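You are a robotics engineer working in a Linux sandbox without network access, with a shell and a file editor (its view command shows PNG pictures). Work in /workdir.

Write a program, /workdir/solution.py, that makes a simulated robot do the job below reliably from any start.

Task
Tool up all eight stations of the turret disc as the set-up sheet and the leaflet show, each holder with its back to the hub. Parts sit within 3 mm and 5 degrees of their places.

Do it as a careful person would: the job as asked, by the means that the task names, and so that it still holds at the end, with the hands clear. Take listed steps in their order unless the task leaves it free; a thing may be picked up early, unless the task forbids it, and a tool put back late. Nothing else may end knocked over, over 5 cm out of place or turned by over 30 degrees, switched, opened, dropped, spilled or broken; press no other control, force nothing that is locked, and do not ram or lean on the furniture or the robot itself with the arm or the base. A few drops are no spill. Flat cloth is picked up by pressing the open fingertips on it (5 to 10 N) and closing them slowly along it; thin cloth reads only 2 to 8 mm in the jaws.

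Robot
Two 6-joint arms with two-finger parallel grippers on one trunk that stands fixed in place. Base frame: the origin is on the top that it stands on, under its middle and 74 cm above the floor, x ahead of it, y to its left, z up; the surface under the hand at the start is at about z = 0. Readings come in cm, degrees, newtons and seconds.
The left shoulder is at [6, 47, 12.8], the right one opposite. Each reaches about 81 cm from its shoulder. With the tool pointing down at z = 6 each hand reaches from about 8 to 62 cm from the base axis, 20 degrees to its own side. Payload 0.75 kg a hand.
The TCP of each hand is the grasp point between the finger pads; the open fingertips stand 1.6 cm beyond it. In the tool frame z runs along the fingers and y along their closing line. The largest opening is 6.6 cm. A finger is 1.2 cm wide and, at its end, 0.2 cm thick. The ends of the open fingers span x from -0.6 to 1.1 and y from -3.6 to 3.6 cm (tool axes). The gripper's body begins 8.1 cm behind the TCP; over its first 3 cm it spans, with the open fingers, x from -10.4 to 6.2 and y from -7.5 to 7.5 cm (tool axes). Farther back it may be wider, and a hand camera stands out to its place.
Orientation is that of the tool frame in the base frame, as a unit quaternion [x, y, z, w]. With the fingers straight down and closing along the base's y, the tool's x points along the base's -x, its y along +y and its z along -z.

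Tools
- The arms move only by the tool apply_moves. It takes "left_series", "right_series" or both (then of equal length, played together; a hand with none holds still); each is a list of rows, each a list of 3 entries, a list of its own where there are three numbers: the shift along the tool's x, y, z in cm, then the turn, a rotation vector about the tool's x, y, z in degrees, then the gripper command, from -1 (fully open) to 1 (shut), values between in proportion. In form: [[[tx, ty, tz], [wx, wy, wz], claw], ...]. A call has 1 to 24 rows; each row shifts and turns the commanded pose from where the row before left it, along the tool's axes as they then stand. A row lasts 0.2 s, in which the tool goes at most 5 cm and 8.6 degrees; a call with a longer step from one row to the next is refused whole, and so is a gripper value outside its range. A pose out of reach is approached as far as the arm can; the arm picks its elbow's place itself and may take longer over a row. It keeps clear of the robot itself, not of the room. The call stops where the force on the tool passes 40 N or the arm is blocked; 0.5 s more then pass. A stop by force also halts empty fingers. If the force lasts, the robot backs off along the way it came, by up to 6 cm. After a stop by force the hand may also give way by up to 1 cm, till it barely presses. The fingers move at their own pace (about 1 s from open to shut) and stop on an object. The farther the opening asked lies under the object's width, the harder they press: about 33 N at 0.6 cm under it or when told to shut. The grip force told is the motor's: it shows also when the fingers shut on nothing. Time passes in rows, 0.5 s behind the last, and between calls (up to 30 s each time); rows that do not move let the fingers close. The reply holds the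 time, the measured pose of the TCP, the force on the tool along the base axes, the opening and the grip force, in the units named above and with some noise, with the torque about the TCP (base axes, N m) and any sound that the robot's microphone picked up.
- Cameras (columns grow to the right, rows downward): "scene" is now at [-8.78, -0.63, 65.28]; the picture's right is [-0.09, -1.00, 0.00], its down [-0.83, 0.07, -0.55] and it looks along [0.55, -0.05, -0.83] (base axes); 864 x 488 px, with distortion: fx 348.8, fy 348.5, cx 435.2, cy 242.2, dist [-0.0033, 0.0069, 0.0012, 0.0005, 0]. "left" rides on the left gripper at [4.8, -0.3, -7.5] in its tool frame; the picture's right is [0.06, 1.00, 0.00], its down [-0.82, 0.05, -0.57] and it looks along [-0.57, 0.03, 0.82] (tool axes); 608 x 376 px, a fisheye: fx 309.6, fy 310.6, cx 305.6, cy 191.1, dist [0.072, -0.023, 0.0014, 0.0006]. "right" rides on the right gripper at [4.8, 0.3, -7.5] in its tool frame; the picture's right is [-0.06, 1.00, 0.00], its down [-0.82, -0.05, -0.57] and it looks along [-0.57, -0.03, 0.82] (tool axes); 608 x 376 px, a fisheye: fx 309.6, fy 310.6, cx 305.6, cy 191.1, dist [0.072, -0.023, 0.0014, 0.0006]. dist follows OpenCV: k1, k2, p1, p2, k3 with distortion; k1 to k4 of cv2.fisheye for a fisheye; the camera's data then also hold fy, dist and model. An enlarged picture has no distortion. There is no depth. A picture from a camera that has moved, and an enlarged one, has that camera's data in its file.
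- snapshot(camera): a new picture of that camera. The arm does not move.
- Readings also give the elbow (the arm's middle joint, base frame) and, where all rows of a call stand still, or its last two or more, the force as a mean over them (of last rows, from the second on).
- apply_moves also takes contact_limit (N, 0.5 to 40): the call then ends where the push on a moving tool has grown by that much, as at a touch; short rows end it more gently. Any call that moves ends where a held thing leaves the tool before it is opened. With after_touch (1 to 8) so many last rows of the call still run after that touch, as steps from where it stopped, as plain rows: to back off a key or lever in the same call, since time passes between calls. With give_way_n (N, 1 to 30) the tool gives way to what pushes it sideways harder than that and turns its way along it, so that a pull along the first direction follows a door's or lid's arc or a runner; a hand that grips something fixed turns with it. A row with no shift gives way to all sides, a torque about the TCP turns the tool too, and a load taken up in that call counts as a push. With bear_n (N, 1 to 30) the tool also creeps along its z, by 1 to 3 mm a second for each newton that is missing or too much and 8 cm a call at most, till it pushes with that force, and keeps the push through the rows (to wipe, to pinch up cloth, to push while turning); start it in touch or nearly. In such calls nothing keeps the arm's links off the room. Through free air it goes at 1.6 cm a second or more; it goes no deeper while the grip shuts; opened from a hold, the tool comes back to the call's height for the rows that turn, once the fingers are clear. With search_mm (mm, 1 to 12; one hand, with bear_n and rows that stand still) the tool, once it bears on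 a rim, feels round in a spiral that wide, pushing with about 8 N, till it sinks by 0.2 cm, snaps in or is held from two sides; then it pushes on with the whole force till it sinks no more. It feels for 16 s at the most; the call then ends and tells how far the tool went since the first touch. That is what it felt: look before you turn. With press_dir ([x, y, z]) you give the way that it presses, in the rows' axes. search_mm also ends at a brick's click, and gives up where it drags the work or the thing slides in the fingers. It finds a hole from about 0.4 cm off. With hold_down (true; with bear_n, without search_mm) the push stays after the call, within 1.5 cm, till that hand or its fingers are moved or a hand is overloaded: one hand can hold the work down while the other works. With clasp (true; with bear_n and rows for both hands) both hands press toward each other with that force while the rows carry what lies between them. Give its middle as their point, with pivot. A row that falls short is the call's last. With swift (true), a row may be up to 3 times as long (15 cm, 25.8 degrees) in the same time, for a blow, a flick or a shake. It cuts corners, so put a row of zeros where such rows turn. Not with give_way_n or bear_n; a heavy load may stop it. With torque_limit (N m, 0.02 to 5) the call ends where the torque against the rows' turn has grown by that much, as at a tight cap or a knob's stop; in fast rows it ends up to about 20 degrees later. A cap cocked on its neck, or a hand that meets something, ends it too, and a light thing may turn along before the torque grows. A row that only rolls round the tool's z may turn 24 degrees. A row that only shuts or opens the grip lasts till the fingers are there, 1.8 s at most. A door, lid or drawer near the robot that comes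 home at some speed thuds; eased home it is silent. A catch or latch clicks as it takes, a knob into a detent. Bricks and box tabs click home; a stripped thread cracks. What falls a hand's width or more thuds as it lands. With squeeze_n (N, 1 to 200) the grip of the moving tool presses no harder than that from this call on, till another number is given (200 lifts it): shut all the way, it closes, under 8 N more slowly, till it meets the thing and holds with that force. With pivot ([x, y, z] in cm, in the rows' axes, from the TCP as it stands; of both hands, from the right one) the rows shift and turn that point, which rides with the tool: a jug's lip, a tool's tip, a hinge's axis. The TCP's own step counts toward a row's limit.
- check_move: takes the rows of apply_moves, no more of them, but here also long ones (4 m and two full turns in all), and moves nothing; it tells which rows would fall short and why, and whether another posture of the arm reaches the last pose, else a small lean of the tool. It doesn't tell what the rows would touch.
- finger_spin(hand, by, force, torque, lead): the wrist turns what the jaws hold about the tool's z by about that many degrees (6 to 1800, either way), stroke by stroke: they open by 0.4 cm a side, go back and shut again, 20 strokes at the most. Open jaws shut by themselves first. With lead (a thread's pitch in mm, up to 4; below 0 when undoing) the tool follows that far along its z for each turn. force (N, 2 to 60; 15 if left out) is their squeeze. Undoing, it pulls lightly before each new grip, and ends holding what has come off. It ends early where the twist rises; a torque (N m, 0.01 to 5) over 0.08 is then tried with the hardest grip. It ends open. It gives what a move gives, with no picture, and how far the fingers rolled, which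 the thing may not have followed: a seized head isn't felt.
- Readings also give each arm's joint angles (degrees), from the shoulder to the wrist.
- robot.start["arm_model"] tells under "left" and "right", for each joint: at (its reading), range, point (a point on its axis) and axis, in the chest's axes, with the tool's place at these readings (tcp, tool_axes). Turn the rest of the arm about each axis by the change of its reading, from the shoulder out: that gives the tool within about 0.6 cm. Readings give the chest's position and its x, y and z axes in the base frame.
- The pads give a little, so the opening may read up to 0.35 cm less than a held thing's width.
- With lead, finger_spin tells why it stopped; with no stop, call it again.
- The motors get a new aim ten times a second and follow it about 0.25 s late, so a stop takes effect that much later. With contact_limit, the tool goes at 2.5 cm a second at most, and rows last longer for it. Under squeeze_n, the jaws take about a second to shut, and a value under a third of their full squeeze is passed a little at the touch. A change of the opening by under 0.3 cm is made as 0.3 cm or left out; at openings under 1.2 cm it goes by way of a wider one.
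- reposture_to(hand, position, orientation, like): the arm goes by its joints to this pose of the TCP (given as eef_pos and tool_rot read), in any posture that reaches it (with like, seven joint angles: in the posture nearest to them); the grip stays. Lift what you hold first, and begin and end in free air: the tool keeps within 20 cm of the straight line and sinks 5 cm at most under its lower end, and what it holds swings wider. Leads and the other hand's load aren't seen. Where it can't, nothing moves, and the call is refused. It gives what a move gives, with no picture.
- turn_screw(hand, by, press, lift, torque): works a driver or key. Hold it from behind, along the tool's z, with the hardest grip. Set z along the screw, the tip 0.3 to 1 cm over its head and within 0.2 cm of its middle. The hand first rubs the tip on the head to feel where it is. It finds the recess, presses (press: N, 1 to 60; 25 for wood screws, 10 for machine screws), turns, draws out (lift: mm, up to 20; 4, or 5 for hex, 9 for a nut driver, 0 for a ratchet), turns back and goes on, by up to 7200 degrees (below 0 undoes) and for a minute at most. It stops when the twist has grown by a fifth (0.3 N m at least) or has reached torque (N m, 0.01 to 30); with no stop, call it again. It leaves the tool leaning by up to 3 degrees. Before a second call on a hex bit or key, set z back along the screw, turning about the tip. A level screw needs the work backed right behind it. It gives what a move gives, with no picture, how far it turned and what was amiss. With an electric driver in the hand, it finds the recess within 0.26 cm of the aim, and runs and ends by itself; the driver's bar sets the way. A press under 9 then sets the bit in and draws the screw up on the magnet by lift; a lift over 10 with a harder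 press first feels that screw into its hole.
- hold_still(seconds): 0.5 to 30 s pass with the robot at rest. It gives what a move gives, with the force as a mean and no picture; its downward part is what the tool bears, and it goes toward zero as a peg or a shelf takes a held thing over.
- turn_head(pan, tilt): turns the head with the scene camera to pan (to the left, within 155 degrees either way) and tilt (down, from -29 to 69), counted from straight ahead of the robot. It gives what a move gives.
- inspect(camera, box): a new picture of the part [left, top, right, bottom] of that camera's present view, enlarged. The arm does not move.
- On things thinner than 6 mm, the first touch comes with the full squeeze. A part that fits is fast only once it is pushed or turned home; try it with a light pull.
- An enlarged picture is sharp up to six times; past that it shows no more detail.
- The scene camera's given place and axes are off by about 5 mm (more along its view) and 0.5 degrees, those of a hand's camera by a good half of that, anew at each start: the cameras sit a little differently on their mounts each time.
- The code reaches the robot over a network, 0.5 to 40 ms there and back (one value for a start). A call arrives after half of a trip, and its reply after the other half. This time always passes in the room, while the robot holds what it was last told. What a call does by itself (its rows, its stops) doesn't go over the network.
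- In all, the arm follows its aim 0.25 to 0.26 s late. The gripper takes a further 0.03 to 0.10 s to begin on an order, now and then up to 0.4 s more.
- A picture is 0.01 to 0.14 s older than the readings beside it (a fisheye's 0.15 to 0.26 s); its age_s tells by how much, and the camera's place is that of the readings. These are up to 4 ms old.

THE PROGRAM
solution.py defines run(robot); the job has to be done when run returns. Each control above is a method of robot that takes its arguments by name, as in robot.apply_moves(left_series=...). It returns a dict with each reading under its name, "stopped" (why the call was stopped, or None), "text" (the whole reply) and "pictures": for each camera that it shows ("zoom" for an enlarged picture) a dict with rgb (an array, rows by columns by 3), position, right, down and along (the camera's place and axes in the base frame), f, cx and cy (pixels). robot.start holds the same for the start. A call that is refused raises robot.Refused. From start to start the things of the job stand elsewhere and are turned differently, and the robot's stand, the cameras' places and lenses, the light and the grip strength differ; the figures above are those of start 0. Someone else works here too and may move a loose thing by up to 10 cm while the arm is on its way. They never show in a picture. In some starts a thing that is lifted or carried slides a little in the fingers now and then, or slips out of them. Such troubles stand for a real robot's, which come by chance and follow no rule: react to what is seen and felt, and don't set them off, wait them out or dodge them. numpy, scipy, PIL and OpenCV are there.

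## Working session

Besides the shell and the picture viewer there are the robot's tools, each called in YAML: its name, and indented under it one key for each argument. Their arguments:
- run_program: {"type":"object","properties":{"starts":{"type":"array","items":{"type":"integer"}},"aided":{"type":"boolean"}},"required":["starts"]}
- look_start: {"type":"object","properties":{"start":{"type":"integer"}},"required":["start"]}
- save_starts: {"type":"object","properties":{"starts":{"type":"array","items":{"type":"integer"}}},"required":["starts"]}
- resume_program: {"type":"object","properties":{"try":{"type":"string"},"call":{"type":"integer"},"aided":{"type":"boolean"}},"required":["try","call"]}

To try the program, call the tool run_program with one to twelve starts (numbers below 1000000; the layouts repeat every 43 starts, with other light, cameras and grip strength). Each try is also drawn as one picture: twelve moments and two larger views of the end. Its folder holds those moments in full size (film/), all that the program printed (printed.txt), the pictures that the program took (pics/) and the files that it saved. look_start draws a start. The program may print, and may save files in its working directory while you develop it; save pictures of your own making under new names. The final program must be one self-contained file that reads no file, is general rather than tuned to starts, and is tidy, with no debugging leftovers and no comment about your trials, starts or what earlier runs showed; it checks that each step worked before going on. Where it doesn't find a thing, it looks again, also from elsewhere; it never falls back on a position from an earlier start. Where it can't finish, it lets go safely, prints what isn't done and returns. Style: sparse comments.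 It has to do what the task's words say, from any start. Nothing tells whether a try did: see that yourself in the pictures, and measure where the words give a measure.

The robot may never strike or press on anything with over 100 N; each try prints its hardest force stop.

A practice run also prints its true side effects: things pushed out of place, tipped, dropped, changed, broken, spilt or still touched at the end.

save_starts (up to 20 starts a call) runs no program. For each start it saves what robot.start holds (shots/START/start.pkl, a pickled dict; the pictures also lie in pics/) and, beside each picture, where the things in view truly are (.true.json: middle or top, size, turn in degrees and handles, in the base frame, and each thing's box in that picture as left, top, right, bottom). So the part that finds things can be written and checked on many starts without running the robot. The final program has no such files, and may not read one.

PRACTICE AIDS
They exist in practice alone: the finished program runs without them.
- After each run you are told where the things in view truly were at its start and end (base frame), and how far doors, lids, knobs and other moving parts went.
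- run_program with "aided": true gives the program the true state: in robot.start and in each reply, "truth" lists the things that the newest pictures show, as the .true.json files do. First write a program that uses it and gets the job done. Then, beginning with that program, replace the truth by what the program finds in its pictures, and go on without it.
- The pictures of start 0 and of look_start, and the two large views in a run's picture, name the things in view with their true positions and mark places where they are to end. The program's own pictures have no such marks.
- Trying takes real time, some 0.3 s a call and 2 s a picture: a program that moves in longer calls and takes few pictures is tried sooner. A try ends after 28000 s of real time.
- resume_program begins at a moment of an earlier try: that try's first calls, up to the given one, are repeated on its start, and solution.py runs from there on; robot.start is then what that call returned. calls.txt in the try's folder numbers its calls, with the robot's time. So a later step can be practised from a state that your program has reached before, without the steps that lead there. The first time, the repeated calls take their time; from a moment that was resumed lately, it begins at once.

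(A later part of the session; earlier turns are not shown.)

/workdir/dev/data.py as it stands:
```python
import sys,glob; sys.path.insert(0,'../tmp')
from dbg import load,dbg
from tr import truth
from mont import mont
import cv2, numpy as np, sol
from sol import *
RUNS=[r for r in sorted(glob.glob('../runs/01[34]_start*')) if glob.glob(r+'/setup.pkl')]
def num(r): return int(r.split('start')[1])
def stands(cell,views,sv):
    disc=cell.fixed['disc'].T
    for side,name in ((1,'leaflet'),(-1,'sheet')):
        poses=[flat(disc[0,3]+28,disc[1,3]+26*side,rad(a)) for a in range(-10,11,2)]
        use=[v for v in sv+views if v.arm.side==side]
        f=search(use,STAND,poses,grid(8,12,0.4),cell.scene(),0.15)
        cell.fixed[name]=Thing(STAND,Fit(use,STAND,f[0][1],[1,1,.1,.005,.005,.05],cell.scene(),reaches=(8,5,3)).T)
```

```bash
cd /workdir; cat src/g_planner.py
```

```text
# ---------------------------------------------------------------- choosing grasps

HOVER = 1.5  # of a shank's end over its hole
WIDE, NARROW = 1.7, 0.9  # by how much the jaws open beyond the part
TIGHT = 0.25  # the least room for a hand at a part
PASSING_COST, PARKING_COST, NO_PLAN = 3.0, 4.0, 100.0

# A part at T in the arm's grip, which is that one of its kind's grasps; the hand comes or goes with that opening.
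Hold = collections.namedtuple("Hold", "cost arm number grip width T opening")
Meeting = collections.namedtuple("Meeting", "q hold")
# From the first hold the part goes to the meeting, if there is one, or else into one of the goal's places.
Plan = collections.namedtuple("Plan", "cost first meeting goal")


def strain(arm, q, weight):
    """The cost of postures: near a limit, a stretched elbow, a straight wrist, a hard-worked shoulder; inf for NaN."""
    spare = np.minimum(q - arm.limits[:, 0], arm.limits[:, 1] - q).min(-1)
    effort = (gravity(q) + gravity(q, 0, 0, 1.45 * weight, HAND))[..., 1]
    cost = (((rad(55) - q[..., 2]).clip(0) / rad(25)) ** 2 + ((rad(32) - q[..., 4]).clip(0) / rad(20)) ** 2
            + ((rad(5) - spare).clip(0) / rad(4)) ** 2 + 0.6 * (effort - 11.5).clip(0) ** 2)
    for failed in arm.failed:
        cost = cost + 4 * (np.abs(q - failed).max(-1) < rad(6))
    return np.where(spare > rad(0.7), cost, np.inf)


def access(arm, poses, grasps, weight, things, way_out, spares, tight=TIGHT):
    """The cost of each grasp on a part at each of the poses, from free air and back; and the opening to use."""
    tools = poses[:, None] @ grasps.grips
    lean = np.arccos(-tools[..., 2, 2].clip(-1, 1))
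    costs, openings = np.full(lean.shape, np.inf), np.zeros(lean.shape)
    i, j = np.nonzero(lean < rad(80))
    tools, widths = tools[i, j], grasps.widths[j]
    q, back, out = (arm.solve(T) for T in (tools, tools @ shift(-APPROACH * Z), shift(way_out) @ tools))
    sight = np.arccos(unit(tools[:, :3, :3] @ arm.mount[:3, 3])[:, 2])
    cost = (grasps.costs[j] + strain(arm, q, weight) + 0.3 * (strain(arm, back, 0) + strain(arm, out, weight))
            + 0.5 * (lean[i, j] / rad(45)) ** 2 + 0.3 * (sight / rad(60)) ** 2)
    smooth = np.isfinite(cost) & (np.maximum(np.abs(back - q), np.abs(out - q)).max(-1) < 0.6)
    for width, spare in itertools.product(set(widths), spares):
        k = np.nonzero(smooth & (widths == width) & (costs[i, j] > cost + 0.6))[0]
        room = np.full(len(k), FAR)
        for goal, share, gap in ((q, 0, width + spare), (back, 0.4, width + spare), (back, 1, width + spare),
                                 (out, 0.4, width), (out, 1, width)):
            if len(k):
                room = np.minimum(room, arm.clearance(q[k] + share * (goal - q)[k], things, gap))
                k, room = k[room > tight], room[room > tight]
        total = cost[k] + 2.5 * (0.9 - room).clip(0) + 0.7 * (spares[0] - spare)
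        better = total < costs[i[k], j[k]]
        k = k[better]
        costs[i[k], j[k]], openings[i[k], j[k]] = total[better], width + spare
    return costs, openings


def blindness(arm, kind, grips):
    """The cost of grips from which the hand's camera sees a round part end-on, or the hole under a part not at all."""
    seen = inv(grips @ arm.mount)
    ray = unit(move(seen, -(kind.depth + HOVER) * Z))
    end_on = rad(26) - np.arccos(np.abs((ray * seen[:, :3, 2]).sum(1)))
    aside = np.abs(np.arctan2(ray[:, 1], ray[:, 2])) - rad(27)
    return np.minimum((kind.is_round + kind.is_drill) * (end_on.clip(0) / rad(14)) ** 2 + (aside.clip(0) / rad(8)) ** 2, 6)


class Goal:
    """Places into which a part may be put, and what each grasp costs there. station: None away from the disc."""

    def __init__(self, cell, part, places, station=None):
        self.cell, self.part, self.station = cell, part, station
        self.poses = (np.reshape(places, (-1, 1, 4, 4)) @ part.kind.spins).reshape(-1, 4, 4)
        self.onward = np.zeros(len(self.poses))

    def costs(self):
        return {arm: self.access(arm, self.poses, self.part.kind.grasps) for arm in self.cell.arms}

    def access(self, arm, poses, grasps, tight=TIGHT):
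        kind, things = self.part.kind, self.cell.obstacles(arm, [self.part], alone=True)
        costs, _ = access(arm, shift(0.25 * Z) @ poses, grasps, kind.weight, things, (kind.depth + HOVER) * Z, (NARROW,), tight)
        return costs + blindness(arm, kind, grasps.grips)

    def as_held(self, arm, poses):
        return self.access(arm, poses, Grasps(arm.grip[None], np.array([arm.width]), np.zeros(1)), 0.05)[:, 0]

    def to_go(self):
        return {arm: (costs + self.onward[:, None]).min(0, initial=np.inf) for arm, costs in self.costs.items()}

    def best_for(self, arm):
        """The cost and the pose of the best place for the part as that arm holds it."""
        costs = self.as_held(arm, self.poses) + self.onward
        return (costs.min(), self.poses[costs.argmin()]) if len(costs) else (np.inf, None)

    def leading_to(self, goal):
        """Counts these places as stops on the way to the other goal."""
        to_go, spins = goal.to_go(), len(self.part.kind.spins)
        onward = np.min([(costs + to_go[arm]).min(1) for arm, costs in self.costs.items()], 0)
        self.onward = PARKING_COST + onward.reshape(-1, spins).min(1).repeat(spins)
        return self


class Planner:
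    def __init__(self, cell):
        self.cell = cell

    def way_out(self, part):
        """Straight up, unless something hangs over the part."""
        things = self.cell.scene([part])
        ways = [Z] + [unit(Z + slope * rz(rad(a))[:, 0]) for slope in (0.5, 1.2, 3) for a in range(0, 360, 30)]
        poses = shift(np.array(ways)[:, None] * np.linspace(0, LIFT, 8)[:, None]) @ part.T
        room = np.min([clearance(part.shape, poses.reshape(-1, 4, 4), t.shape, t.T) for t in things], 0).reshape(-1, 8)
        if room[0, 0] < -0.7:
            return LIFT * Z
        margin = (room[:, 1:].min(1) - min(0.25, room[0, 0] - 0.1)).clip(None, 0)
        return LIFT * ways[margin.argmax()]

    def picks(self, part):
        """The holds that can be had on the part, the cheapest first."""
        if part.arm:
            return [Hold(0, part.arm, None, part.arm.grip, part.arm.width, None, None)]
        grasps, poses, way_out, holds = part.kind.grasps, part.T @ part.kind.spins, self.way_out(part), []
        for arm in self.cell.arms:
            things = self.cell.obstacles(arm, [part], alone=True)
            costs, openings = access(arm, poses, grasps, part.kind.weight, things, way_out, (WIDE, NARROW))
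            holds += [Hold(costs[i, j], arm, j, grasps.grips[j], grasps.widths[j], poses[i], openings[i, j])
                      for j, i in enumerate(costs.argmin(0)) if costs[i, j] < np.inf]
        return sorted(holds, key=lambda hold: hold.cost)

    def parking(self, part):
        """The racks' free holes that take the part."""
        others = [p for p in self.cell.parts if p is not part and p.T is not None and not p.arm]
        yaws = range(0, 360, 360 if part.kind.is_round else 30)
        places = np.array([pose(rz(rad(yaw)), hole) for hole in self.cell.holes(part.kind) for yaw in yaws])
        room = np.min([clearance(part.shape, places, p.shape, p.T) for p in others], 0)
        return Goal(self.cell, part, places[room > 0.8])

    def table(self, part):
        """Ways to lay the part on the bare table."""
        spots, things = grid(12, 36, 4) + [24, 0, 0], self.cell.scene([part])
        for thing in things:
            spots = spots[thing.shape.distance(move(inv(thing.T), spots + 3 * Z), 8) > part.shape.radius + 1.5]
        spots = self.cell.rng.permutation(spots)[:12]
        return Goal(self.cell, part, shift(spots)[:, None] @ [T for T in part.kind.rests if T[2, 2] < 0.99 or part.kind.stands])

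    @staticmethod
    def partners(kind, grip, width, wanted):
        """The wanted grasps that another hand can take beside this one: their numbers, grips and room."""
        found = []
        for other in set(kind.grasps.widths[wanted]):
            numbers = np.nonzero(wanted & (kind.grasps.widths == other))[0]
            grips = (kind.spins[::2, None] @ kind.grasps.grips[numbers]).reshape(-1, 4, 4)
            numbers = np.tile(numbers, len(kind.spins[::2]))
            room = np.where(grips[:, :3, 2] @ grip[:3, 2] < 0.5, FAR, 0)
            for coming, going, spare, own_spare in ((0, 0, 1.2, 0), (0, 0, 0, NARROW), (2, 0, 1.2, 0), (0, 2, 0, NARROW)):
                ok = room > 0.35
                room[ok] = np.minimum(room[ok], clearance(gripper_shape(other + spare), grips[ok] @ shift(-coming * Z),
                                                          gripper_shape(width + own_spare), grip @ shift(-going * Z)))
            found += [entry for entry in zip(numbers, grips, room) if entry[2] > 0.35]
        return found

    @functools.lru_cache(None)
    def meeting_places(self, arm):
        rng, count = self.cell.rng, 12000
        places = rng.uniform([12, -16, 11], [38, 16, 26], (count, 3))
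        tools = pose(Rotation.from_quat(rng.normal(size=(count, 4))).as_matrix(), places)
        q = arm.solve(tools)
        over_disc = (15 - norm(places[:, :2] - self.cell.fixed["disc"].T[:2, 3], axis=1)).clip(0, 5)
        cost = strain(arm, q, 7) + 0.06 * (places[:, 2] - 11) + 0.08 * over_disc
        q, cost = q[cost < 2], cost[cost < 2]
        free = arm.clearance(q, self.cell.obstacles(arm, alone=True), 4.0) > ROOM
        return q[free], cost[free]

    def meeting(self, kind, hold, number, grip):
        """Where the hold's arm can offer the part so that the other one takes it with that grip."""
        giver, taker, width = hold.arm, self.cell.other(hold.arm), kind.grasps.widths[number]
        q, cost = self.meeting_places(giver)
        parts = giver.tool(q) @ inv(hold.grip)
        at, back = taker.solve(parts @ grip), taker.solve(parts @ grip @ shift(-APPROACH * Z))
        lever = parts[:, :3, :3] @ (kind.balance - hold.grip[:3, 3])
        pivoting = kind.weight * np.abs((np.cross(lever, Z) * (parts @ hold.grip)[:, :3, 1]).sum(1)) / 100
        cost = cost + strain(taker, at, 7) + 0.3 * strain(taker, back, 0) + 15 * (pivoting - 0.06).clip(0)
        cost = np.where(np.abs(at - back).max(1) < 0.5, cost, np.inf)
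        for i in np.argsort(cost)[:12]:
            if cost[i] > 4:
                break
            away = giver.solve(giver.tool(q[i]) @ shift(-APPROACH * Z))
            if not np.abs(away - q[i]).max() < 0.5:
                continue
            rooms = (giver.clearance(np.array([q[i], away]), self.cell.obstacles(giver, alone=True), hold.width,
                                     (kind.shape, hold.grip)),
                     taker.clearance(np.array([at[i], back[i]]),
                                     self.cell.obstacles(taker, alone=True) + giver.bodies(q[i])[1:], width + 1.2))
            if np.min(rooms) > ROOM:
                return Meeting(q[i], Hold(cost[i], taker, number, grip, width, parts[i], width + 1.2))
        return None

    def by_passing(self, kind, holds, to_go, best):
        """The best plan, or a cheaper one whose second step passes the part to the other hand."""
        for hold in holds:
            rest = hold.cost + PASSING_COST + to_go[self.cell.other(hold.arm)]
            options = [(rest[number] + 2 * max(0, 1 - room), number, grip) for number, grip, room
                       in self.partners(kind, hold.grip, hold.width, rest < best.cost - 0.6)]
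            for cost, number, grip in sorted(options, key=lambda option: option[0])[:8]:
                meeting = self.meeting(kind, hold, number, grip) if cost < best.cost - 0.6 else None
                if meeting and cost + meeting.hold.cost < best.cost:
                    best = Plan(cost + meeting.hold.cost, hold, meeting, None)
        return best

    def by_passing_twice(self, kind, holds, to_go, best):
        before = {}
        for arm, costs in to_go.items():
            least = before[self.cell.other(arm)] = np.full(len(costs), np.inf)
            for last in np.argsort(costs)[:6]:
                cost = costs[last] + PASSING_COST + 1 + kind.grasps.costs
                for number, _, room in self.partners(kind, kind.grasps.grips[last], kind.grasps.widths[last], cost < least):
                    least[number] = min(least[number], cost[number] + 2 * max(0, 1 - room))
        return self.by_passing(kind, holds[:20], before, best)

    def toward(self, part, holds, goal, best):
        to_go = goal.to_go()
        for hold in holds:
            cost = goal.best_for(hold.arm)[0] if part.arm else hold.cost + to_go[hold.arm][hold.number]
            if cost < best.cost:
                best = Plan(cost, hold, None, goal)
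        return self.by_passing(part.kind, holds, to_go, best)

    def plan(self, part, holds, goal):
        """How to get the part from one of the holds to the goal: directly, from hand to hand, or by way of a rack."""
        best = self.toward(part, holds, goal, Plan(NO_PLAN, None, None, None))
        if holds and best.cost > 3 * PASSING_COST:
            best = self.by_passing_twice(part.kind, holds, goal.to_go(), best)
        if holds and best.cost > 3 * PARKING_COST and goal.station:
            best = self.toward(part, holds, self.parking(part).leading_to(goal), best)
        return best

    def choose(self, parts, seats):
        """The part and the station to deal with first, in the cheapest allotment of the parts to the seats."""
        holds = {part: self.picks(part) for part in parts}
        goals = {number: Goal(self.cell, parts[0], seat, number) for number, seat in seats.items()}
        costs = {(part, number): self.plan(part, holds[part], goals[number]).cost for part in parts for number in seats}
        dbg("  costs", list(seats), [[round(float(costs[p, n]), 1) for n in seats] for p in parts])
        pairs = min((list(zip(parts, numbers)) for numbers in itertools.permutations(seats, len(parts))),
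                    key=lambda pairs: sum(map(costs.get, pairs)))
        return min(pairs, key=lambda pair: (not pair[0].arm, costs[pair]))
```

```bash
cd /workdir; cat src/h_job.py src/z_run.py
```

```text
# ---------------------------------------------------------------- handling the parts

HOLE_SEARCH = [(0, 0), (0, 0), (0.17, 0), (-0.17, 0), (0, 0.17), (0, -0.17), (0.33, 0), (-0.33, 0)]
GOOD_SCORE = 0.55


def slips(part, T, degrees):
    """Poses that a held part may have taken: turned about the closing line, and about its shank if held by that."""
    tool, by_shank = T @ part.arm.grip, not part.kind.is_round and 1.3 < part.arm.width < 1.9
    spins = np.arange(-degrees, degrees + 1, 8) if by_shank else [0]
    return [guess for spun in T @ pose(rz(rad(spins))) for alike in part.kind.lookalikes
            for guess in turned(spun @ alike, tool[:3, 3], tool[:3, 1], range(-degrees, degrees + 1, 4))]


def misfit(T, place):
    """How far a part at T is from that place, in cm and in degrees."""
    off = untwist(inv(place) @ T)
    return norm(off[:3]), deg(norm(off[3:]))


class Hands:
    """Picks parts up, passes them on and puts them into holes, each time by a close look."""

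    def __init__(self, cell):
        self.cell = cell

    def go(self, arm, T):
        q = arm.solve(T)
        if np.isnan(q[0]) or not self.cell.travel(arm, q):
            arm.failed.append(q)
            raise Trouble(f"the {arm.name} arm finds no way")

    def see_loose(self, view, part, T):
        """The pose of a part that should lie at about T; None if the view doesn't show it."""
        kind, centre = part.kind, move(T, part.shape.mid)
        for span, degrees in ((1.2, 8), (3, 32)):
            guesses = [guess for alike in kind.lookalikes
                       for guess in turned(T @ alike, centre, Z, range(-degrees, degrees + 1, 8))]
            fit = refit(view, kind.shape, T, guesses, grid(span, span, 0.15), [0.4, 0.4, 0.25, 0.04, 0.04, 0.1],
                        self.cell.scene([part]))
            if fit.score > GOOD_SCORE or kind.is_drill and fit.score > kind.least_score:
                break
        worth = Finder(self.cell, [view], [part]).rated(kind, fit.T).worth
        dbg("  see loose", round(fit.score, 2), fit.count, round(worth, 1), dbg.delta(T, fit.T), dbg.true_near(centre))
        dbg.draw("loose", view, (kind.shape, fit.T))
        return fit.T if fit.score > kind.least_score and worth > 2 else None

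    def see_offered(self, view, part, T):
        """The pose of a part that the other hand holds at about T; None if the view doesn't show it."""
        fit = refit(view, part.shape, T, slips(part, T, 8), grid(1.5, 1.5, 0.15) @ view.T[:3, :3].T, [0.4] * 3 + [0.08] * 3, [])
        dbg("  see offered", round(fit.score, 2), fit.count, dbg.delta(T, fit.T), dbg.true_near(move(T, part.shape.mid)))
        dbg.draw("offered", view, (part.shape, fit.T))
        return fit.T if fit.score > part.kind.least_score else None

    def see_held(self, view, part):
        """Measures how the part sits in the fingers, where it can slide and turn."""
        arm, tool = part.arm, part.arm.tool(view.q)
        T = tool @ inv(arm.grip)
        for span, degrees in ((1.2, 32), (2.4, 72)):
            fit = refit(view, part.shape, T, slips(part, T, degrees), grid(span, span, 0.15) @ tool[:3, [0, 2, 1]].T,
                        [0.3, 0.1, 0.3, 0.04, 0.12, 0.04], self.cell.scene(), tool)
            if fit.score > (part.kind.least_score if part.kind.is_drill else GOOD_SCORE):
                break
        dbg("  see held", round(fit.score, 2), fit.count, dbg.delta(inv(arm.grip), inv(tool) @ fit.T), round(deg(np.arccos(fit.T[2, 2])), 1), dbg.true_near(move(fit.T, part.shape.mid)))
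        dbg.draw("held", view, (part.shape, fit.T))
        if fit.score > part.kind.least_score:
            arm.grip = inv(fit.T) @ tool
        part.T = tool @ inv(arm.grip)

    def check_load(self, part):
        arm = part.arm
        part.T = arm.tool() @ inv(arm.grip)
        if arm.gap < 0.6:
            arm.load = part.arm = None
            part.lose()
            raise Trouble(f"the {part.kind.name} has slipped out of the {arm.name} hand")
        self.see_held(self.cell.look(arm, part.centre, part.shape.radius + 1.5), part)

    def see_place(self, view, goal, place, part):
        """The place as this view shows it, which takes out what is left of the arm's errors there."""
        things, frame = [t for t in self.cell.scene() if isinstance(t, Part)] + [part], shift(place[:3, 3])
        fixture = min((self.cell.fixed[name] for name in FIXTURES), key=lambda t: norm((t.T - place)[:2, 3]))
        fit = refit(view, fixture.shape, fixture.T, [fixture.T], grid(0.6, 0.6, 0.15), [0.25] * 3 + [0.012] * 3, things, frame)
        seen = fit.T @ inv(fixture.T) if fit.score > 0.25 else pose()
        dbg("  see place", round(fit.score, 2), fit.count, dbg.delta(place, seen @ place))
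        dbg.draw("place", view, (fixture.shape, fit.T), (part.shape, part.T))
        for host in self.cell.stacks.get(goal.station, []):
            if host is not part:
                fit = Fit([view], host.shape, seen @ host.T, [0.1, 0.1, 0.08, 0.008, 0.008, 0.04],
                          [t for t in things if t is not host], frame, (9, 6, 4, 3))
                dbg("  see host", round(fit.score, 2), fit.count, dbg.delta(seen @ place, fit.T @ inv(host.T) @ place))
                dbg.draw("host", view, (host.shape, fit.T), (part.shape, part.T))
                if fit.score > 0.25:
                    seen = shift(move(fit.T @ inv(host.T), place[:3, 3]) - move(seen, place[:3, 3])) @ seen
        return seen @ place

    def take(self, part, hold):
        """Closes the hold's hand on the part. False where it lies so differently that the plan is void."""
        arm, giver = hold.arm, part.arm
        planned = hold.T @ hold.grip
        self.go(arm, planned @ shift(-APPROACH * Z))
        arm.jaws(hold.opening)
        view = self.cell.look(arm, move(hold.T, part.shape.mid), part.shape.radius + 1.5)
        T = (self.see_offered if giver else self.see_loose)(view, part, hold.T)
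        if not giver:
            if T is None:
                part.lose()
                raise Trouble(f"the {part.kind.name} is not where it was")
            part.T = T
            if np.greater(misfit(T @ hold.grip, planned), (1, 9)).any():
                return False
        arm.failed.append(arm.solve(planned))
        if T is None or np.greater(misfit(T @ hold.grip, planned), (1.8, 10)).any():
            return False
        tool = T @ hold.grip
        q = arm.solve(tool)
        if np.isnan(q[0]) or not arm.allowed([q]):
            return False
        arm.glide(tool, -tool[:3, 2], (3.6, 2.6, 1.4, 0.5, 0))
        d = untwist(inv(tool) @ arm.tool())
        arm.jaws(0)
        dbg("  grip", round(hold.width, 2), arm.gap, d[:3], deg(d[3:]), dbg.delta(tool, arm.tool()), arm.force)
        if not -0.55 < arm.gap - hold.width < 0.45:
            self.let_go(arm, hold.opening)
            raise Trouble(f"the {arm.name} hand missed the {part.kind.name}")
        arm.load, arm.grip, arm.width = part, hold.grip @ twist(d * [1, 0, 1, 0, 1, 0]), arm.gap
        part.arm = arm
        arm.failed.pop()
        return True

    def let_go(self, arm, opening):
        arm.load = None
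        arm.relax()
        arm.jaws(opening)
        T = arm.tool()
        for back in (1.5, APPROACH):
            arm.line(T @ shift(-back * Z), speed=1.5, free=back == APPROACH)
        arm.sync()

    def pick(self, part, hold, way_out):
        arm = hold.arm
        self.cell.park(self.cell.other(arm))
        if self.take(part, hold):
            start = arm.tool()
            if part.T[2, 2] > 0.9 and way_out[2] > 0.99 * LIFT:
                arm.slide(shift(part.kind.depth * Z) @ start, Z, part.T[:3, 3])
            arm.line(shift(way_out) @ start, free=False)
            self.check_load(part)

    def pass_on(self, part, meeting):
        giver, taker = part.arm, meeting.hold.arm
        self.cell.park(taker)
        self.go(giver, giver.tool(meeting.q))
        giver.line(giver.tool(meeting.q))
        giver.relax()
        self.check_load(part)
        off = untwist(inv(meeting.hold.T) @ part.T)
        if norm(off[:3]) < 0.8 and norm(off[3:]) < rad(10) and self.take(part, meeting.hold._replace(T=part.T)):
            taker.relax()
            self.let_go(giver, giver.width + NARROW)
            self.cell.park(giver)
            self.check_load(part)

    def put(self, part, goal):
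        """Puts the part into the best of the goal's places, unless it has shifted too far in the fingers."""
        arm, depth = part.arm, part.kind.depth
        self.cell.park(self.cell.other(arm))
        place = goal.best_for(arm)[1]
        # From the shoulder's side: stretched out and loaded, that joint can sink but hardly rise.
        away = Z + 0.35 * unit((arm.shoulder - place[:3, 3]) * [1, 1, 0])
        self.go(arm, shift(depth * Z + HOVER * away) @ place @ arm.grip)
        for aside in HOLE_SEARCH:
            view = self.cell.look(arm, place[:3, 3] + 2 * Z, 9)
            self.see_held(view, part)
            if goal.as_held(arm, place[None])[0] == np.inf:
                return
            seen = self.see_place(view, goal, place, part)
            across = unit(view.T[:3, 0] * [1, 1, 0])
            seen = shift(aside[0] * np.cross(Z, across) + aside[1] * across) @ seen
            seated, tip = seen @ arm.grip, move(inv(arm.grip), -depth * Z)
            for steps in ((1, 0.65, 0.3, 0), (0.6, 0.3, 0), (0.6, 0.3, 0)):
                if norm(arm.glide(shift((depth + 0.2) * Z) @ seated, away, steps, tip)[:2]) < 0.09:
                    break
            left = arm.slide(shift(-0.2 * Z) @ seated, -Z, seen[:3, 3]) - 0.2
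            dbg("  push", aside, round(left, 2))
            if left < 0.5 and self.is_in_hole(part, goal, place):
                break
            arm.slide(shift((depth + 0.3) * Z) @ seated, Z, seen[:3, 3])
            arm.line(shift(depth * Z + HOVER * away) @ seated, free=False)
        else:
            arm.failed.append(arm.solve(place @ arm.grip))
            raise Trouble(f"the {part.kind.name} does not go into its hole")
        part.arm, part.T = None, place
        self.let_go(arm, arm.width + NARROW)
        self.check_seat(arm, part, goal, place)

    def is_in_hole(self, part, goal, place):
        """Whether the held part went down its hole with the hand, and did not just give way in the fingers."""
        view = self.cell.look(part.arm, place[:3, 3] + 2 * Z, 9)
        self.see_held(view, part)
        off, tilt = misfit(part.T, self.see_place(view, goal, place, part))
        dbg("  in hole", round(off, 2), round(tilt, 1))
        return off < 0.7 and tilt < 9

    def check_seat(self, arm, part, goal, place):
        """Makes sure that the part, let go, sits at its place; only then it counts as seated."""
        for attempt in range(3):
            view = self.cell.look_closely(arm, part) if attempt else self.cell.look(arm, place[:3, 3] + 2 * Z, 9)
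            seen = self.see_place(view, goal, place, part)
            fit = refit(view, part.shape, seen, [seen], np.outer(np.arange(0, 3, 0.1), Z),
                        [0.06, 0.06, 0.3, 0.015, 0.015, 0.1], self.cell.scene([part]), seen)
            dbg("  seat", round(fit.score, 2), fit.count, dbg.delta(seen, fit.T), dbg.true_near(part.centre))
            dbg.draw("seat", view, (part.shape, fit.T))
            if fit.score > part.kind.least_score and np.less(misfit(fit.T, seen), (0.27, 4.5)).all():
                part.T = place
                if goal.station:
                    part.station = goal.station
                    self.cell.stacks[goal.station].append(part)
                return
        part.T = place @ inv(seen) @ fit.T
        if fit.score < part.kind.least_score:
            part.lose()
        raise Trouble(f"the {part.kind.name} does not sit in its place")

    def lay_down(self, part, goal):
        arm = part.arm
        cost, place = goal.best_for(arm)
        if cost == np.inf:
            raise Trouble(f"there is no room to lay the {part.kind.name} down")
        self.go(arm, shift(LIFT * Z) @ place @ arm.grip)
        self.check_load(part)
        arm.glide(place @ arm.grip, Z, (3, 1.5, 0.5, 0.1))
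        part.arm, part.T = None, place
        self.let_go(arm, arm.width + NARROW)


# ---------------------------------------------------------------- the job

class Job:
    def __init__(self, robot):
        self.cell = Cell(robot)
        self.planner, self.hands = Planner(self.cell), Hands(self.cell)
        self.trouble = None

    def find(self, views, centre, spans):
        lost = [part for part in self.cell.parts if part.T is None]
        for match in Finder(self.cell, views).parts([part.kind for part in lost], centre, spans):
            part = min((p for p in lost if p.kind is match.kind and p.T is None),
                       key=lambda p: norm(p.last_seen - match.T[:3, 3]))
            part.T = match.T
            dbg("found", match.kind.name, round(match.worth), describe(match.kind, match.T))

    def search(self, centre, spans):
        """Takes new views of that part of the table and looks for the lost parts in them."""
        cell, views = self.cell, []
        spots = cell.table_spots()
        spots = spots[(np.abs(spots - centre)[:, :2] <= spans).all(1)]
        cell.unknown = [Thing(block(-spans[0], spans[0], -spans[1], spans[1], 0, 8), shift(centre * [1, 1, 0]))]
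        try:
            for arm in cell.arms:
                own = spots[spots[:, 1] * arm.side >= 0] if abs(centre[1]) < 8 else spots[:len(spots) * (centre[1] * arm.side > 0)]
                if len(own):
                    cell.park(cell.other(arm))
                    arm.jaws(1.0)
                    cell.survey(arm, own, views)
        finally:
            cell.unknown = []
        self.find(views, centre, spans)

    def find_lost(self, kind):
        """Looks for lost parts where they were last seen; then all over the table, if one of that kind is missing."""
        for part in self.cell.parts:
            if part.T is None and part.last_seen.any():
                self.search(part.last_seen, (14, 14))
                part.last_seen = np.zeros(3)
        if any(part.T is None and part.kind is kind for part in self.cell.parts):
            self.search(*self.cell.table_area())

    def lacking(self, kind, numbers):
        return [number for number in numbers if not any(part.kind is kind for part in self.cell.stacks[number])]

    def next_step(self):
        """The kind of part that is due, and the stations that still lack one."""
        return next(((kind, self.lacking(kind, numbers)) for kind, numbers in STEPS if self.lacking(kind, numbers)), None)

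    def bring(self, part, goal):
        """Plans anew after each pick and each pass, until the part is in one of the goal's places."""
        for _ in range(12):
            plan = self.planner.plan(part, self.planner.picks(part), goal)
            dbg("PLAN", part.kind.name, goal.station, describe(part.kind, part.T), dbg.plan(plan))
            if plan.first is None and part.arm:
                self.hands.lay_down(part, self.planner.table(part))
            elif plan.first is None:
                part.lose()
                raise Trouble(f"there is no way to take the {part.kind.name} to its place")
            elif not part.arm:
                self.hands.pick(part, plan.first, self.planner.way_out(part))
            elif plan.meeting:
                self.hands.pass_on(part, plan.meeting)
            else:
                self.hands.put(part, plan.goal)
                if plan.goal is goal and not part.arm:
                    return
        raise Trouble(f"the {part.kind.name} did not get to its place")

    def deliver(self, kind, numbers):
        parts = [part for part in self.cell.parts if part.kind is kind and not part.station and part.T is not None]
        if not parts:
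            raise Trouble(f"no {kind.name} was found")
        part, number = self.planner.choose(parts, {number: self.cell.seat(number) for number in numbers})
        self.bring(part, Goal(self.cell, part, self.cell.seat(number), number))

    def recover(self):
        """Takes stock after a trouble, and gets the hands into free air."""
        for arm in sorted(self.cell.arms, key=lambda arm: bool(arm.load and arm.load.arm is arm)):
            with contextlib.suppress(Trouble):
                arm.relax()
                if arm.load and arm.load.arm is not arm:
                    self.hands.let_go(arm, arm.width + NARROW)
                elif arm.load:
                    arm.jaws(0)
                    arm.width = arm.gap
                    self.hands.check_load(arm.load)
            with contextlib.suppress(Trouble):
                self.cell.back_off(arm)

    def attempt(self, action, times):
        """Repeats the action after a trouble, so many times at the most."""
        for _ in range(times):
            try:
                action()
                return True
            except Trouble as trouble:
                dbg("TROUBLE", trouble)
                self.trouble = trouble
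                self.recover()
        return False

    def set_up(self):
        self.find(self.cell.set_up(), *self.cell.table_area())
        dbg.dump("setup", self.cell)

    def step(self):
        kind, numbers = self.next_step()
        if not any(arm.load for arm in self.cell.arms):
            self.find_lost(kind)
        self.deliver(kind, numbers)

    def clear_hands(self):
        for arm in self.cell.arms:
            if arm.load:
                self.hands.lay_down(arm.load, self.planner.table(arm.load))
        for arm in self.cell.arms:
            self.cell.park(arm)

    def run(self):
        going = self.attempt(self.set_up, 3)
        while going and self.next_step():
            going = self.attempt(self.step, 8)
        self.attempt(self.clear_hands, 3)
        for kind, numbers in STEPS:
            for number in self.lacking(kind, numbers):
                print(f"Not done: the {kind.name} of station {number}.")
        print("All eight stations are tooled up." if going else f"Stopped because {self.trouble}.")


def run(robot):
    cv2.setNumThreads(1)
    Job(robot).run()
```

```bash
cd /workdir; cat build.py; cat dev/dbg*.py 2>/dev/null | head -150; ls dev tmp runs | head -150; cat tmp/ed.py; cat tmp/lg
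```

```text
import glob,re,sys
src=''.join(open(f).read() for f in sorted(glob.glob('/workdir/src/*.py')))
if 'final' in sys.argv:
    out=[l for l in src.split('\n') if not re.match(r'\s*dbg[.(]',l)]
    open('/workdir/solution.py','w').write('\n'.join(out)); compile('\n'.join(out),'solution','exec')
else:
    open('/workdir/dev/sol.py','w').write(src.replace('import itertools\n','import itertools; from dbg import dbg\n',1))
    if 'lib' not in sys.argv: open('/workdir/solution.py','w').write('''import os,sys,shutil; os.environ['OPENBLAS_NUM_THREADS']='1'; sys.path.insert(0,'/workdir/dev')
import sol
from dbg import dbg,Spy
def run(robot):
    shutil.copy(sol.__file__,'sol_used.py'); robot=Spy(robot); dbg.open(robot)
    try: sol.run(robot)
    finally: dbg.close()
''')
"""Development logging; stripped from the final program."""
import re, pickle, time, os, copy, glob
import numpy as np
np.set_printoptions(precision=2, suppress=True, linewidth=200)
class Dbg:
    def __init__(s): s.f=None; s.rec=[]; s.robot=None; s.n=0; s.t=0; s.quiet=True; s.truth=None
    def open(s,robot):
        s.f=open('log.txt','w'); s.robot=robot; s.quiet=False; s.w0=time.time()
    def __call__(s,*a):
        if s.f: print(f'[{s.t:4.0f} c{s.n} p{s.pics}]',*a,file=s.f,flush=True)
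        elif not s.quiet: print(*a)
    pics=0
    def when(s,c,*a):
        if c: s(*a)
    def data(s,*a):
        if s.f: s.rec.append(copy.deepcopy(a))
    def view(s,v,picture):
        v.index=s.pics; v.truth=s.truth
    def true(s,*names):
        return [(t['centre'],t['yaw']) for t in s.things() if t['name'] in names]
    def things(s):
        t=s.truth or []
        return t['things'] if isinstance(t,dict) else t
    def true_near(s,c):
        T=[t for t in s.things() if t['name'] not in('leaflet','set-up sheet')]
        if not T: return ''
        t=min(T,key=lambda t:np.linalg.norm(np.array(t['centre'])-c)); return f"true {t['name'][:5]} {t['centre']} y{t['yaw']} t{t['tilt']}"
    def delta(s,A,B):
        import sol
        d=sol.untwist(sol.inv(A)@B); R=A[:3,:3]
        return f"d{(R@d[:3]).round(2)}{np.degrees(R@d[3:]).round(1)}"
    def plan(s,p):
        import sol
        def h(x):
            if x.T is None: return x.arm.name
            t=x.T@x.grip; return f"{x.arm.name} w{x.width:.1f} lean{np.degrees(np.arccos(-t[2,2])):.0f} c{x.cost:.1f}"
        if p.first is None: return 'NONE'
        return f"cost {p.cost:.1f} {h(p.first)}"+(f" > {h(p.meeting.hold)}" if p.meeting else '' if p.goal.station else ' PARK')
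    def draw(s,label,view,*items):
        if not s.f: return
        import cv2
        k=400/view.size.max(); im=cv2.resize(view.rgb[:,:,::-1],None,fx=k,fy=k,interpolation=cv2.INTER_AREA)
        for (shape,T),c in zip(items,((0,255,0),(0,255,255),(255,0,255))):
            for p in view.edges(shape,T)[1]: cv2.circle(im,tuple(int(x) for x in ((p+.5)*k-.5).round()),0,c,-1)
        os.makedirs('ov',exist_ok=True); cv2.imwrite(f'ov/{view.index:03d}_{label}.png',im)
        s.rec.append(('view',label,view.index,view.arm.name,view.q,view.gap,view.T,view.f,view.centre,view.grain,[T for _,T in items]))
    def dump(s,name,*obj):
        if not s.f: return
        class P(pickle.Pickler):
            def persistent_id(self,o):
                if o is s.robot: return 'robot'
                if isinstance(o,np.ndarray) and o.ndim==3 and o.size>200000: return 'big'
                return None
        with open(name+'.pkl','wb') as f: P(f).dump(obj)
    def close(s):
        import resource
        pickle.dump(s.rec,open('rec.pkl','wb')); u=resource.getrusage(0)
        s('end: wall',round(time.time()-s.w0),'cpu',round(u.ru_utime+u.ru_stime),'MB',u.ru_maxrss//1024)
dbg=Dbg()
class Spy:
    def __init__(s,r): s._r=r; s.start=r.start; s.Refused=r.Refused
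    def __getattr__(s,name):
        if name[0]=='_': raise AttributeError(name)
        def call(**kw):
            r=getattr(s._r,name)(**kw); dbg.n+=1; dbg.t=r.get('time_s',dbg.t)
            for l in r['text'].split('\n'):
                if l.strip() and not re.match(r'(left|right)[_ ](eef|tool_rot|wrist|moment|finger|grasp|joint|elbow|mean)|time_s|chest|head pan',l) and name not in('inspect','check_move'): dbg('      NOTE',name,l[:300])
            if r['pictures']: dbg.pics+=1; dbg.truth=r.get('truth')
            return r
        return call
def load(run,name):
    import cv2, sol
    class U(pickle.Unpickler):
        def persistent_load(self,i): return None
    obj=U(open(f'{run}/{name}.pkl','rb')).load(); files=sorted(glob.glob(f"{run}/pics/*zoom.png"),key=lambda f:int(f.split("/")[-1].split("_")[0]))
    def fix(o):
        if isinstance(o,sol.View):
            o.rgb=cv2.imread(files[o.index-1])[:,:,::-1].copy()
            o.__dict__.setdefault('grain',1)
            for k in [k for k,v in o.__dict__.items() if v is None and k!='truth']: del o.__dict__[k]
        elif isinstance(o,(list,tuple)):
            for x in o: fix(x)
    fix(obj); return obj
dev:
__pycache__
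armerr.py
ba.py
basic.py
calfit.py
data.py
dbg.py
geo_fix.py
geo_fix2.py
geo_parts.py
kin.py
replay.py
show.py
sol.py
t_bore.py
t_cap.py
t_cap2.py
t_cap3.py
t_cap4.py
t_col.py
t_col2.py
t_det.py
t_dr.py
t_dr2.py
t_dr3.py
t_dr4.py
t_fol.py
t_glob.py
t_held.py
t_k.py
t_k2.py
t_k3.py
t_k4.py
t_o.py
t_o2.py
t_plan.py
t_prof.py
t_sat.py
t_sat2.py
t_seat.py
t_self.py
t_st2.py
t_stand.py
t_why.py
t_why2.py
t_why3.py
t_wide.py
vis.py

runs:
002_start1
005_start0
006_start0
007_start0
008_start0
009_start0
009_start43
009_start86
010_start0
011_start0
012_start0
013_start0
013_start1
013_start10
013_start16
013_start19
013_start2
014_start14
014_start16
014_start21
014_start30
014_start40
014_start5
015_start16
016_start0
017_start0
018_start0
019_start0
019_start30
019_start5
020_start0
020_start5
021_start0
022_start0
023_start0
023_start30
024_start30
025_start30
026_start0
027_start30
027_start5
028_start17
028_start3
028_start30
028_start5
028_start6
028_start9

tmp:
G2.pkl
a.png
b.png
cal7.pkl
cams7.pkl
d1.txt
e1.py
e2.py
e3.py
ed.py
lg
m.png
m0.png
m1.png
m2.png
mont.py
o.png
pl1.txt
pl2.txt
sheets.py
slips.py
src_before_glide
src_before_recover
tr.py
why.txt
why2.txt
def sub(path, old, new, count=1):
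    path='/workdir/src/'+path
    s=open(path).read(); assert s.count(old)>=1, (path, old[:60]); assert count!=1 or s.count(old)==1,(path,old[:60],s.count(old))
    open(path,'w').write(s.replace(old,new))
def between(path, a, b, new):
    path='/workdir/src/'+path
    s=open(path).read(); i=s.index(a); j=s.index(b,i) if b else len(s); open(path,'w').write(s[:i]+new+s[j:])
#!/bin/bash
grep "${2:-PLAN\|TROUBLE\|STOP\|push\|  seat\|grip\|in hole\|see [lho][oef][olf]\|no way\|no line\|check_move}" /workdir/runs/$1/log.txt | sed 's/  */ /g; s/\[ /[/g; s/ \]/]/g; s/black holder/BLK/; s/silver holder/SLV/; s/leaning/ln/; s/turned/yaw/' | cut -c1-${3:-170}
```

```bash
cd /workdir/dev; cat replay.py t_o2.py t_plan.py; cat t_dr4.py | head -60
```

```text
from data import *
import pickle
def views(run,labels):
    run='../runs/'+run; cell,=load(run,'setup'); files=sorted(glob.glob(f"{run}/pics/*zoom.png"),key=lambda f:int(f.split("/")[-1].split("_")[0]))
    for r in pickle.load(open(run+'/rec.pkl','rb')):
        if r[0]=='view' and r[1] in labels:
            _,label,index,name,q,gap,T,f,c,grain,Ts=r[:11]; arm=cell.arms[name=='right']; arm.gap=gap
            v=View(dict(rgb=cv2.imread(files[index-1])[:,:,::-1].copy(),f=f,cx=c[0],cy=c[1]),arm,q,10); v.grain=grain; v.index=index; v.label=label
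            v.kinds=r[11] if len(r)>11 else None
            yield cell,v,Ts
def overlay(v,*items,size=400):
    k=size/v.size.max(); im=cv2.resize(v.rgb[:,:,::-1],None,fx=k,fy=k,interpolation=cv2.INTER_AREA)
    for (shape,T),c in zip(items,((0,255,0),(0,255,255),(255,0,255))):
        for p in v.edges(shape,T)[1]: cv2.circle(im,tuple(int(x) for x in ((p+.5)*k-.5).round()),1,c,-1)
    cv2.putText(im,str(v.index),(3,14),0,0.5,(0,255,255),1)
    return im
from replay import *
import sys,sol
ims=[]
for a in sys.argv[3:]:
    run,kind,label,idx=a.split(':'); sh=getattr(sol,kind); sh=getattr(sh,'shape',sh)
    ims+=[overlay(v,(sh,Ts[0]),size=int(sys.argv[2])) for c,v,Ts in views(run,(label,)) if str(v.index) in idx.split(',')]
sys.path.insert(0,'../tmp'); from mont import mont
mont(ims,'../tmp/o.png',int(sys.argv[1]))
from data import *
import time,pickle
import os; SIDE=int(os.environ.get("SIDE",1))
OFF={'black':[2,0,0.15],'silver':[.4,0,.37],'red':[0,0,-.5],'brass':[0,0,-.65]}
class FakeRobot:
    start=pickle.load(open('../shots/0/start.pkl','rb'))
def world(n):
    tr=truth(n); cell=Cell(FakeRobot); cell.unknown=[]; cell.parts=[]
    ream=[t for t in tr if t['name']=='long reamer'][0]['centre']; d=np.array([ream[0]-0.5,ream[1]+34])
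    cell.fixed['disc']=Thing(DISC,flat(*d,0)); cell.fixed['holder rack']=Thing(HOLDER_RACK,flat(*(d+[-2,29]),0)); cell.fixed['tool rack']=Thing(TOOL_RACK,flat(*(d+[-3,-31]),0))
    cell.fixed['leaflet']=Thing(STAND,flat(d[0]+25,d[1]+24,0))
    cell.walls=[Thing(WALL,flat(0,d[1]+y,0)) for y in (-91,91)]
    for t in tr:
        k=t['name'].split()[0]; c=np.array(t['centre']); yaw=rad(t['yaw']); tilt=t['tilt']
        if t['name'] in('leaflet','set-up sheet'): cell.fixed[t['name']]=Thing(STAND,flat(*c[:2],yaw+np.pi/2))
        elif k in OFF:
            kind={'black':BLACK,'silver':SILVER,'red':STOPPER,'brass':SLEEVE}[k]
            if k=='black' and tilt==90: R=rx(np.pi/2*SIDE*(1 if int(c[0]*10)%2 else -1)) if c[2]<3 else ry(-np.pi/2)
            elif tilt==159: R=ry(rad(21))@rx(np.pi)
            else: R=ry(rad(tilt))
            T=pose(rz(yaw)@R,c)@shift(-np.array(OFF[k]))
            low=move(T,kind.shape.skin)[:,2].min()
            cell.parts.append(Part(kind,shift(max(0,-low)*Z)@T))
        elif k in('gold','long','thick'):
            kind={'gold':GOLD_DRILL,'long':REAMER,'thick':BLACK_DRILL}[k]; cell.parts.append(Part(kind,shift([*c[:2],0.4+kind.depth])))
    return cell
def desc(h): 
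    return f"{h.arm.name[0]}{h.width:.1f}"
if __name__=='__main__':
  dbg.quiet='v' not in sys.argv
  for n in [int(a) for a in sys.argv[1:] if a!='v']:
    cell=world(n); pl=Planner(cell); t0=time.time(); stacks={k:[] for k in range(1,9)}; out=[]
    for kind,numbers in STEPS:
        numbers=list(numbers)
        while numbers:
            parts=[p for p in cell.parts if p.kind is kind and not p.station]
            if not parts: break
            seats={k:(stacks[k][-1].T@stacks[k][-1].kind.mouth if stacks[k] else cell.fixed['disc'].T@station(k)) for k in numbers}
            part,k=pl.choose(parts,seats); plan=pl.plan(part,pl.picks(part),Goal(cell,part,seats[k],k))
            s=f"{k}:{plan.cost:.0f}"+(f"({desc(plan.first)}>{desc(plan.meeting.hold)})" if plan.meeting else 'P' if plan.goal and not plan.goal.station else '')
            if plan.cost>=100: s+=f"!!{part.centre.round()}n{len(pl.picks(part))}"
            out.append(s); part.T=seats[k]; part.station=k; stacks[k].append(part); numbers.remove(k)
        out.append('|')
    print(n,cell.fixed['disc'].T[:2,3].round(),f'{time.time()-t0:.0f}s',*out,flush=True)
from replay import *
import sys,sol
ims=[]
for a in ['028_start17:GOLD_DRILL:109','028_start30:GOLD_DRILL:139','028_start17:REAMER:116','028_start30:BLACK_DRILL:149','028_start17:BLACK_DRILL:121']:
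    run,kind,idx=a.split(':'); k=getattr(sol,kind)
    for c,v,Ts in [x for x in views(run,('host',)) if x[1].index==int(idx)][-1:]:
        T=Ts[0]@(shift([BORE_X,0,0.62]) if k is BLACK_DRILL else shift(-2.98*Z))
        eye=move(inv(T),v.T[:3,3]); front=unit(eye*[1,1,0]); side=np.cross(Z,front)
        L=k.shape.skin[:,2].max()+k.depth
        u=v.project(move(T,k.shape.skin[k.shape.skin[:,2]+k.depth>2.5]+k.depth*Z)); lo=(u.min(0)-[25,15]).astype(int).clip(0); hi=(u.max(0)+[25,15]).astype(int)
        s=700/(hi[1]-lo[1]); im=cv2.resize((255*(v.rgb[lo[1]:hi[1],lo[0]:hi[0],::-1]/255)**0.6).astype(np.uint8),None,fx=s,fy=s,interpolation=cv2.INTER_CUBIC)
        px=lambda P:tuple(int(x) for x in (v.project(move(T,P))-lo+.5)*s)
        for h in np.arange(3,L+.01,0.5):
            P=h*Z+k.shank*front; cv2.circle(im,px(P),2,(0,255,0),-1); 
            if h%1==0: cv2.putText(im,f'{h:.0f}',px(P+1.3*k.shank*side),0,0.5,(0,255,255),1)
            for sg in(1,-1): cv2.circle(im,px(h*Z+sg*k.shank*side),1,(0,0,255),-1)
        cv2.circle(im,px(L*Z),3,(255,0,255),-1)
        ims.append(im[:700])
im=np.hstack([np.pad(i,((0,700-len(i)),(0,0),(0,0))) for i in ims]); cv2.imwrite('../tmp/o.png',im); print(im.shape)
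```

```bash
cd /workdir; ls runs/028_start17 | head -20; sed -n 1,12p runs/028_start17/calls.txt | cut -c1-200; grep -n "PLAN\|see held\|in hole\|push\|  seat\|see loose\|TROUBLE\|grip" runs/028_start17/log.txt | tail -42 | sed 's/  */ /g' | cut -c1-175
```

```text
calls.txt
film
film.png
log.txt
ov
pics
printed.txt
rec.pkl
setup.pkl
sol_used.py
solution.py
1 0.8 s reposture_to
2 2.3 s apply_moves
3 3.1 s reposture_to
4 4.4 s apply_moves
5 4.5 s check_move
6 7.0 s apply_moves
7 7.0 s check_move
8 10.6 s apply_moves
9 10.6 s inspect
10 11.7 s check_move
11 17.0 s apply_moves
12 21.1 s apply_moves
682:[ 940 c767 p100] grip 2.7 2.6 [-0. -0.04 -0.09] [ 0.25 -0.03 -0.38] d[-0.06 0.06 -0.04][ 0.3 -0.4 0.2] [ 2.1 0. 2.1 -0.08 0.05 0.1 ]
687:[ 946 c773 p101] see held 0.7 117 d[-0.17 -0.04 -0.12][ 0.2 -0.2 0.2] 1.1 true brass [43.8, -29.4, 6.7] y-129.0 t1
688:[ 946 c773 p101] PLAN brass sleeve 8 at [ 43.9 -29.7 6.6], leaning 1, turned 15 cost 2.2 right
689:[ 952 c776 p102] see held 0.62 116 d[ 0.04 0.01 -0. ][-0.3 -0.1 0.2] 0.5 true brass [24.8, 11.2, 13.9] y-159.0 t1
708:[ 971 c792 p102] push (0, 0) 0.19
709:[ 971 c793 p103] see held 0.68 83 d[ 0.02 0. -0.03][ 0.1 0.1 -0.1] 0.2 true brass [25.2, 11.8, 10.1] y-159.0 t1
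712:[ 971 c793 p103] in hole 0.15 0.3
715:[ 977 c799 p104] seat 0.6 117 d[ 0.01 0.01 -0. ][-0.2 0. -0. ] true brass [25.2, 11.9, 9.9] y-159.0 t0
717:[ 977 c799 p104] PLAN gold drill 2 at [ 25.5 -29.3 4.3], leaning 1, turned -0 cost 0.5 right w1.2 lean15 c0.2
718:[ 984 c803 p105] see loose 0.55 65 8.2 d[ 0.04 -0.03 -0. ][ 0. 0. -0.] true gold [25.5, -29.0, 4.3] y-90.0 t0
724:[ 991 c810 p105] grip 1.2 1.09 [ 0.04 -0.04 -0.11] [ 0.13 -0.05 0.42] d[ 0.02 -0.09 0.07][ 0.1 -0.1 -0.3] [ 0.5 0. 5.2 -0.04 0.2 -0.02]
729:[ 997 c816 p106] see held 0.56 56 d[-0.23 0. 0.05][-0.3 -2.3 0.1] 2.1 true gold [25.7, -28.9, 9.1] y-90.0 t1
730:[ 997 c816 p106] PLAN gold drill 2 at [ 25.8 -29.2 9.1], leaning 2, turned -15 cost 0.2 right
731:[1001 c819 p107] see held 0.53 56 d[ 0.02 0. -0. ][-0. 0.3 0. ] 0.7 true gold [24.9, -2.5, 18.1] y-134.0 t2
751:[1018 c835 p107] push (0, 0) -0.13
752:[1018 c836 p108] see held 0.5 18 d[-0.14 0. 0. ][ 0. -1.5 -0. ] 1.4 true gold [25.2, -1.9, 12.5] y-134.0 t2
756:[1018 c836 p108] in hole 0.13 1.5
760:[1025 c842 p109] seat 0.45 65 d[-0. 0.01 0.03][-0.1 -0. 0. ] true gold [25.2, -1.9, 11.5] y-135.0 t0
762:[1025 c842 p109] PLAN reamer 8 at [ 32.7 -29.4 6.1], leaning 1, turned 0 cost 1.3 right w1.2 lean30 c0.5
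763:[1035 c847 p110] see loose 0.58 99 16.8 d[0.17 0.08 0.07][ 0.4 -1.1 0.1] true long [32.5, -29.0, 6.2] y-90.0 t0
769:[1042 c854 p110] grip 1.2 1.09 [-0.09 -0.06 -0.04] [ 0.1 0.41 -0.26] d[-0.07 0.06 0.1 ][ 0.1 -0.5 0.2] [ 1.9 0.8 0.5 0.01 -0.21 -0.01]
775:[1049 c861 p111] see held 0.51 64 d[ 0.02 -0.05 0.09][ 0.5 0.3 -0.3] 1.8 true long [32.5, -28.9, 10.7] y-90.0 t0
776:[1049 c861 p111] PLAN reamer 8 at [ 32.9 -29.3 10.7], leaning 2, turned 75 cost 0.8 right
777:[1054 c864 p112] see held 0.48 63 d[0.1 0.01 0.01][-0.1 0.7 0.1] 0.9 true long [25.0, 11.3, 19.0] y180.0 t2
794:[1068 c877 p112] push (0, 0) 3.01
796:[1070 c880 p113] see held 0.44 63 d[ 0.03 -0. 0.03][-0. -0. 0.] 0.1 true long [25.0, 11.5, 19.2] y180.0 t2
808:[1079 c888 p113] push (0, 0) 2.92
811:[1082 c892 p114] see held 0.45 63 d[-0.02 -0. 0.05][ 0.1 -0.8 -0. ] 0.7 true long [25.0, 11.5, 19.0] y179.0 t2
826:[1095 c903 p114] push (0.17, 0) -0.25
827:[1095 c904 p115] see held 0.6 31 d[ 0.05 0.01 -0.09][-0.1 0.5 0. ] 1.9 true long [25.2, 11.9, 14.4] y179.0 t1
831:[1095 c904 p115] in hole 0.49 2.1
835:[1101 c910 p116] seat 0.43 98 d[-0.01 0. -0.03][0.1 0.2 0. ] true long [25.1, 11.8, 13.4] y179.0 t0
837:[1101 c910 p116] PLAN black drill 5 at [ 32.6 -35.4 5.6], leaning 1, turned 0 cost 1.3 right w2.0 lean29 c0.5
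838:[1109 c914 p117] see loose 0.54 106 22.8 d[-0.2 0.43 -0.01][ 0.4 0. -8. ] true thick [32.5, -35.0, 5.7] y-90.0 t0
844:[1116 c921 p117] grip 2.0 1.82 [ 0.05 0.02 -0.07] [-0.14 -0.14 0.14] d[ 0.05 0. -0.04][-0.1 0.1 -0.1] [ 3.8 -1.1 6. -0.07 0.19 0.11]
849:[1122 c927 p118] see held 0.67 81 d[-0.06 -0.04 0.18][ 0.5 6.7 -0.3] 7.1 true thick [32.6, -34.9, 10.3] y-90.0 t0
850:[1122 c927 p118] PLAN black drill 5 at [ 32.4 -34.5 10.1], leaning 7, turned 22 cost 1.1 right
851:[1127 c930 p119] see held 0.55 74 d[ 0.03 -0.01 -0.01][ 0.1 -0.3 0. ] 0.9 true thick [40.5, 4.5, 18.3] y-172.0 t7
868:[1148 c944 p119] push (0, 0) 0.11
869:[1148 c945 p120] see held 0.67 49 d[-0.13 0.01 -0.05][-0.2 -0.9 0.1] 0.7 true thick [41.4, 4.7, 13.5] y-172.0 t4
872:[1148 c945 p120] in hole 0.3 0.8
875:[1154 c951 p121] seat 0.47 111 d[0.01 0. 0.03][-0.1 -0. 0. ] true thick [41.7, 5.0, 12.9] y-175.0 t0
```

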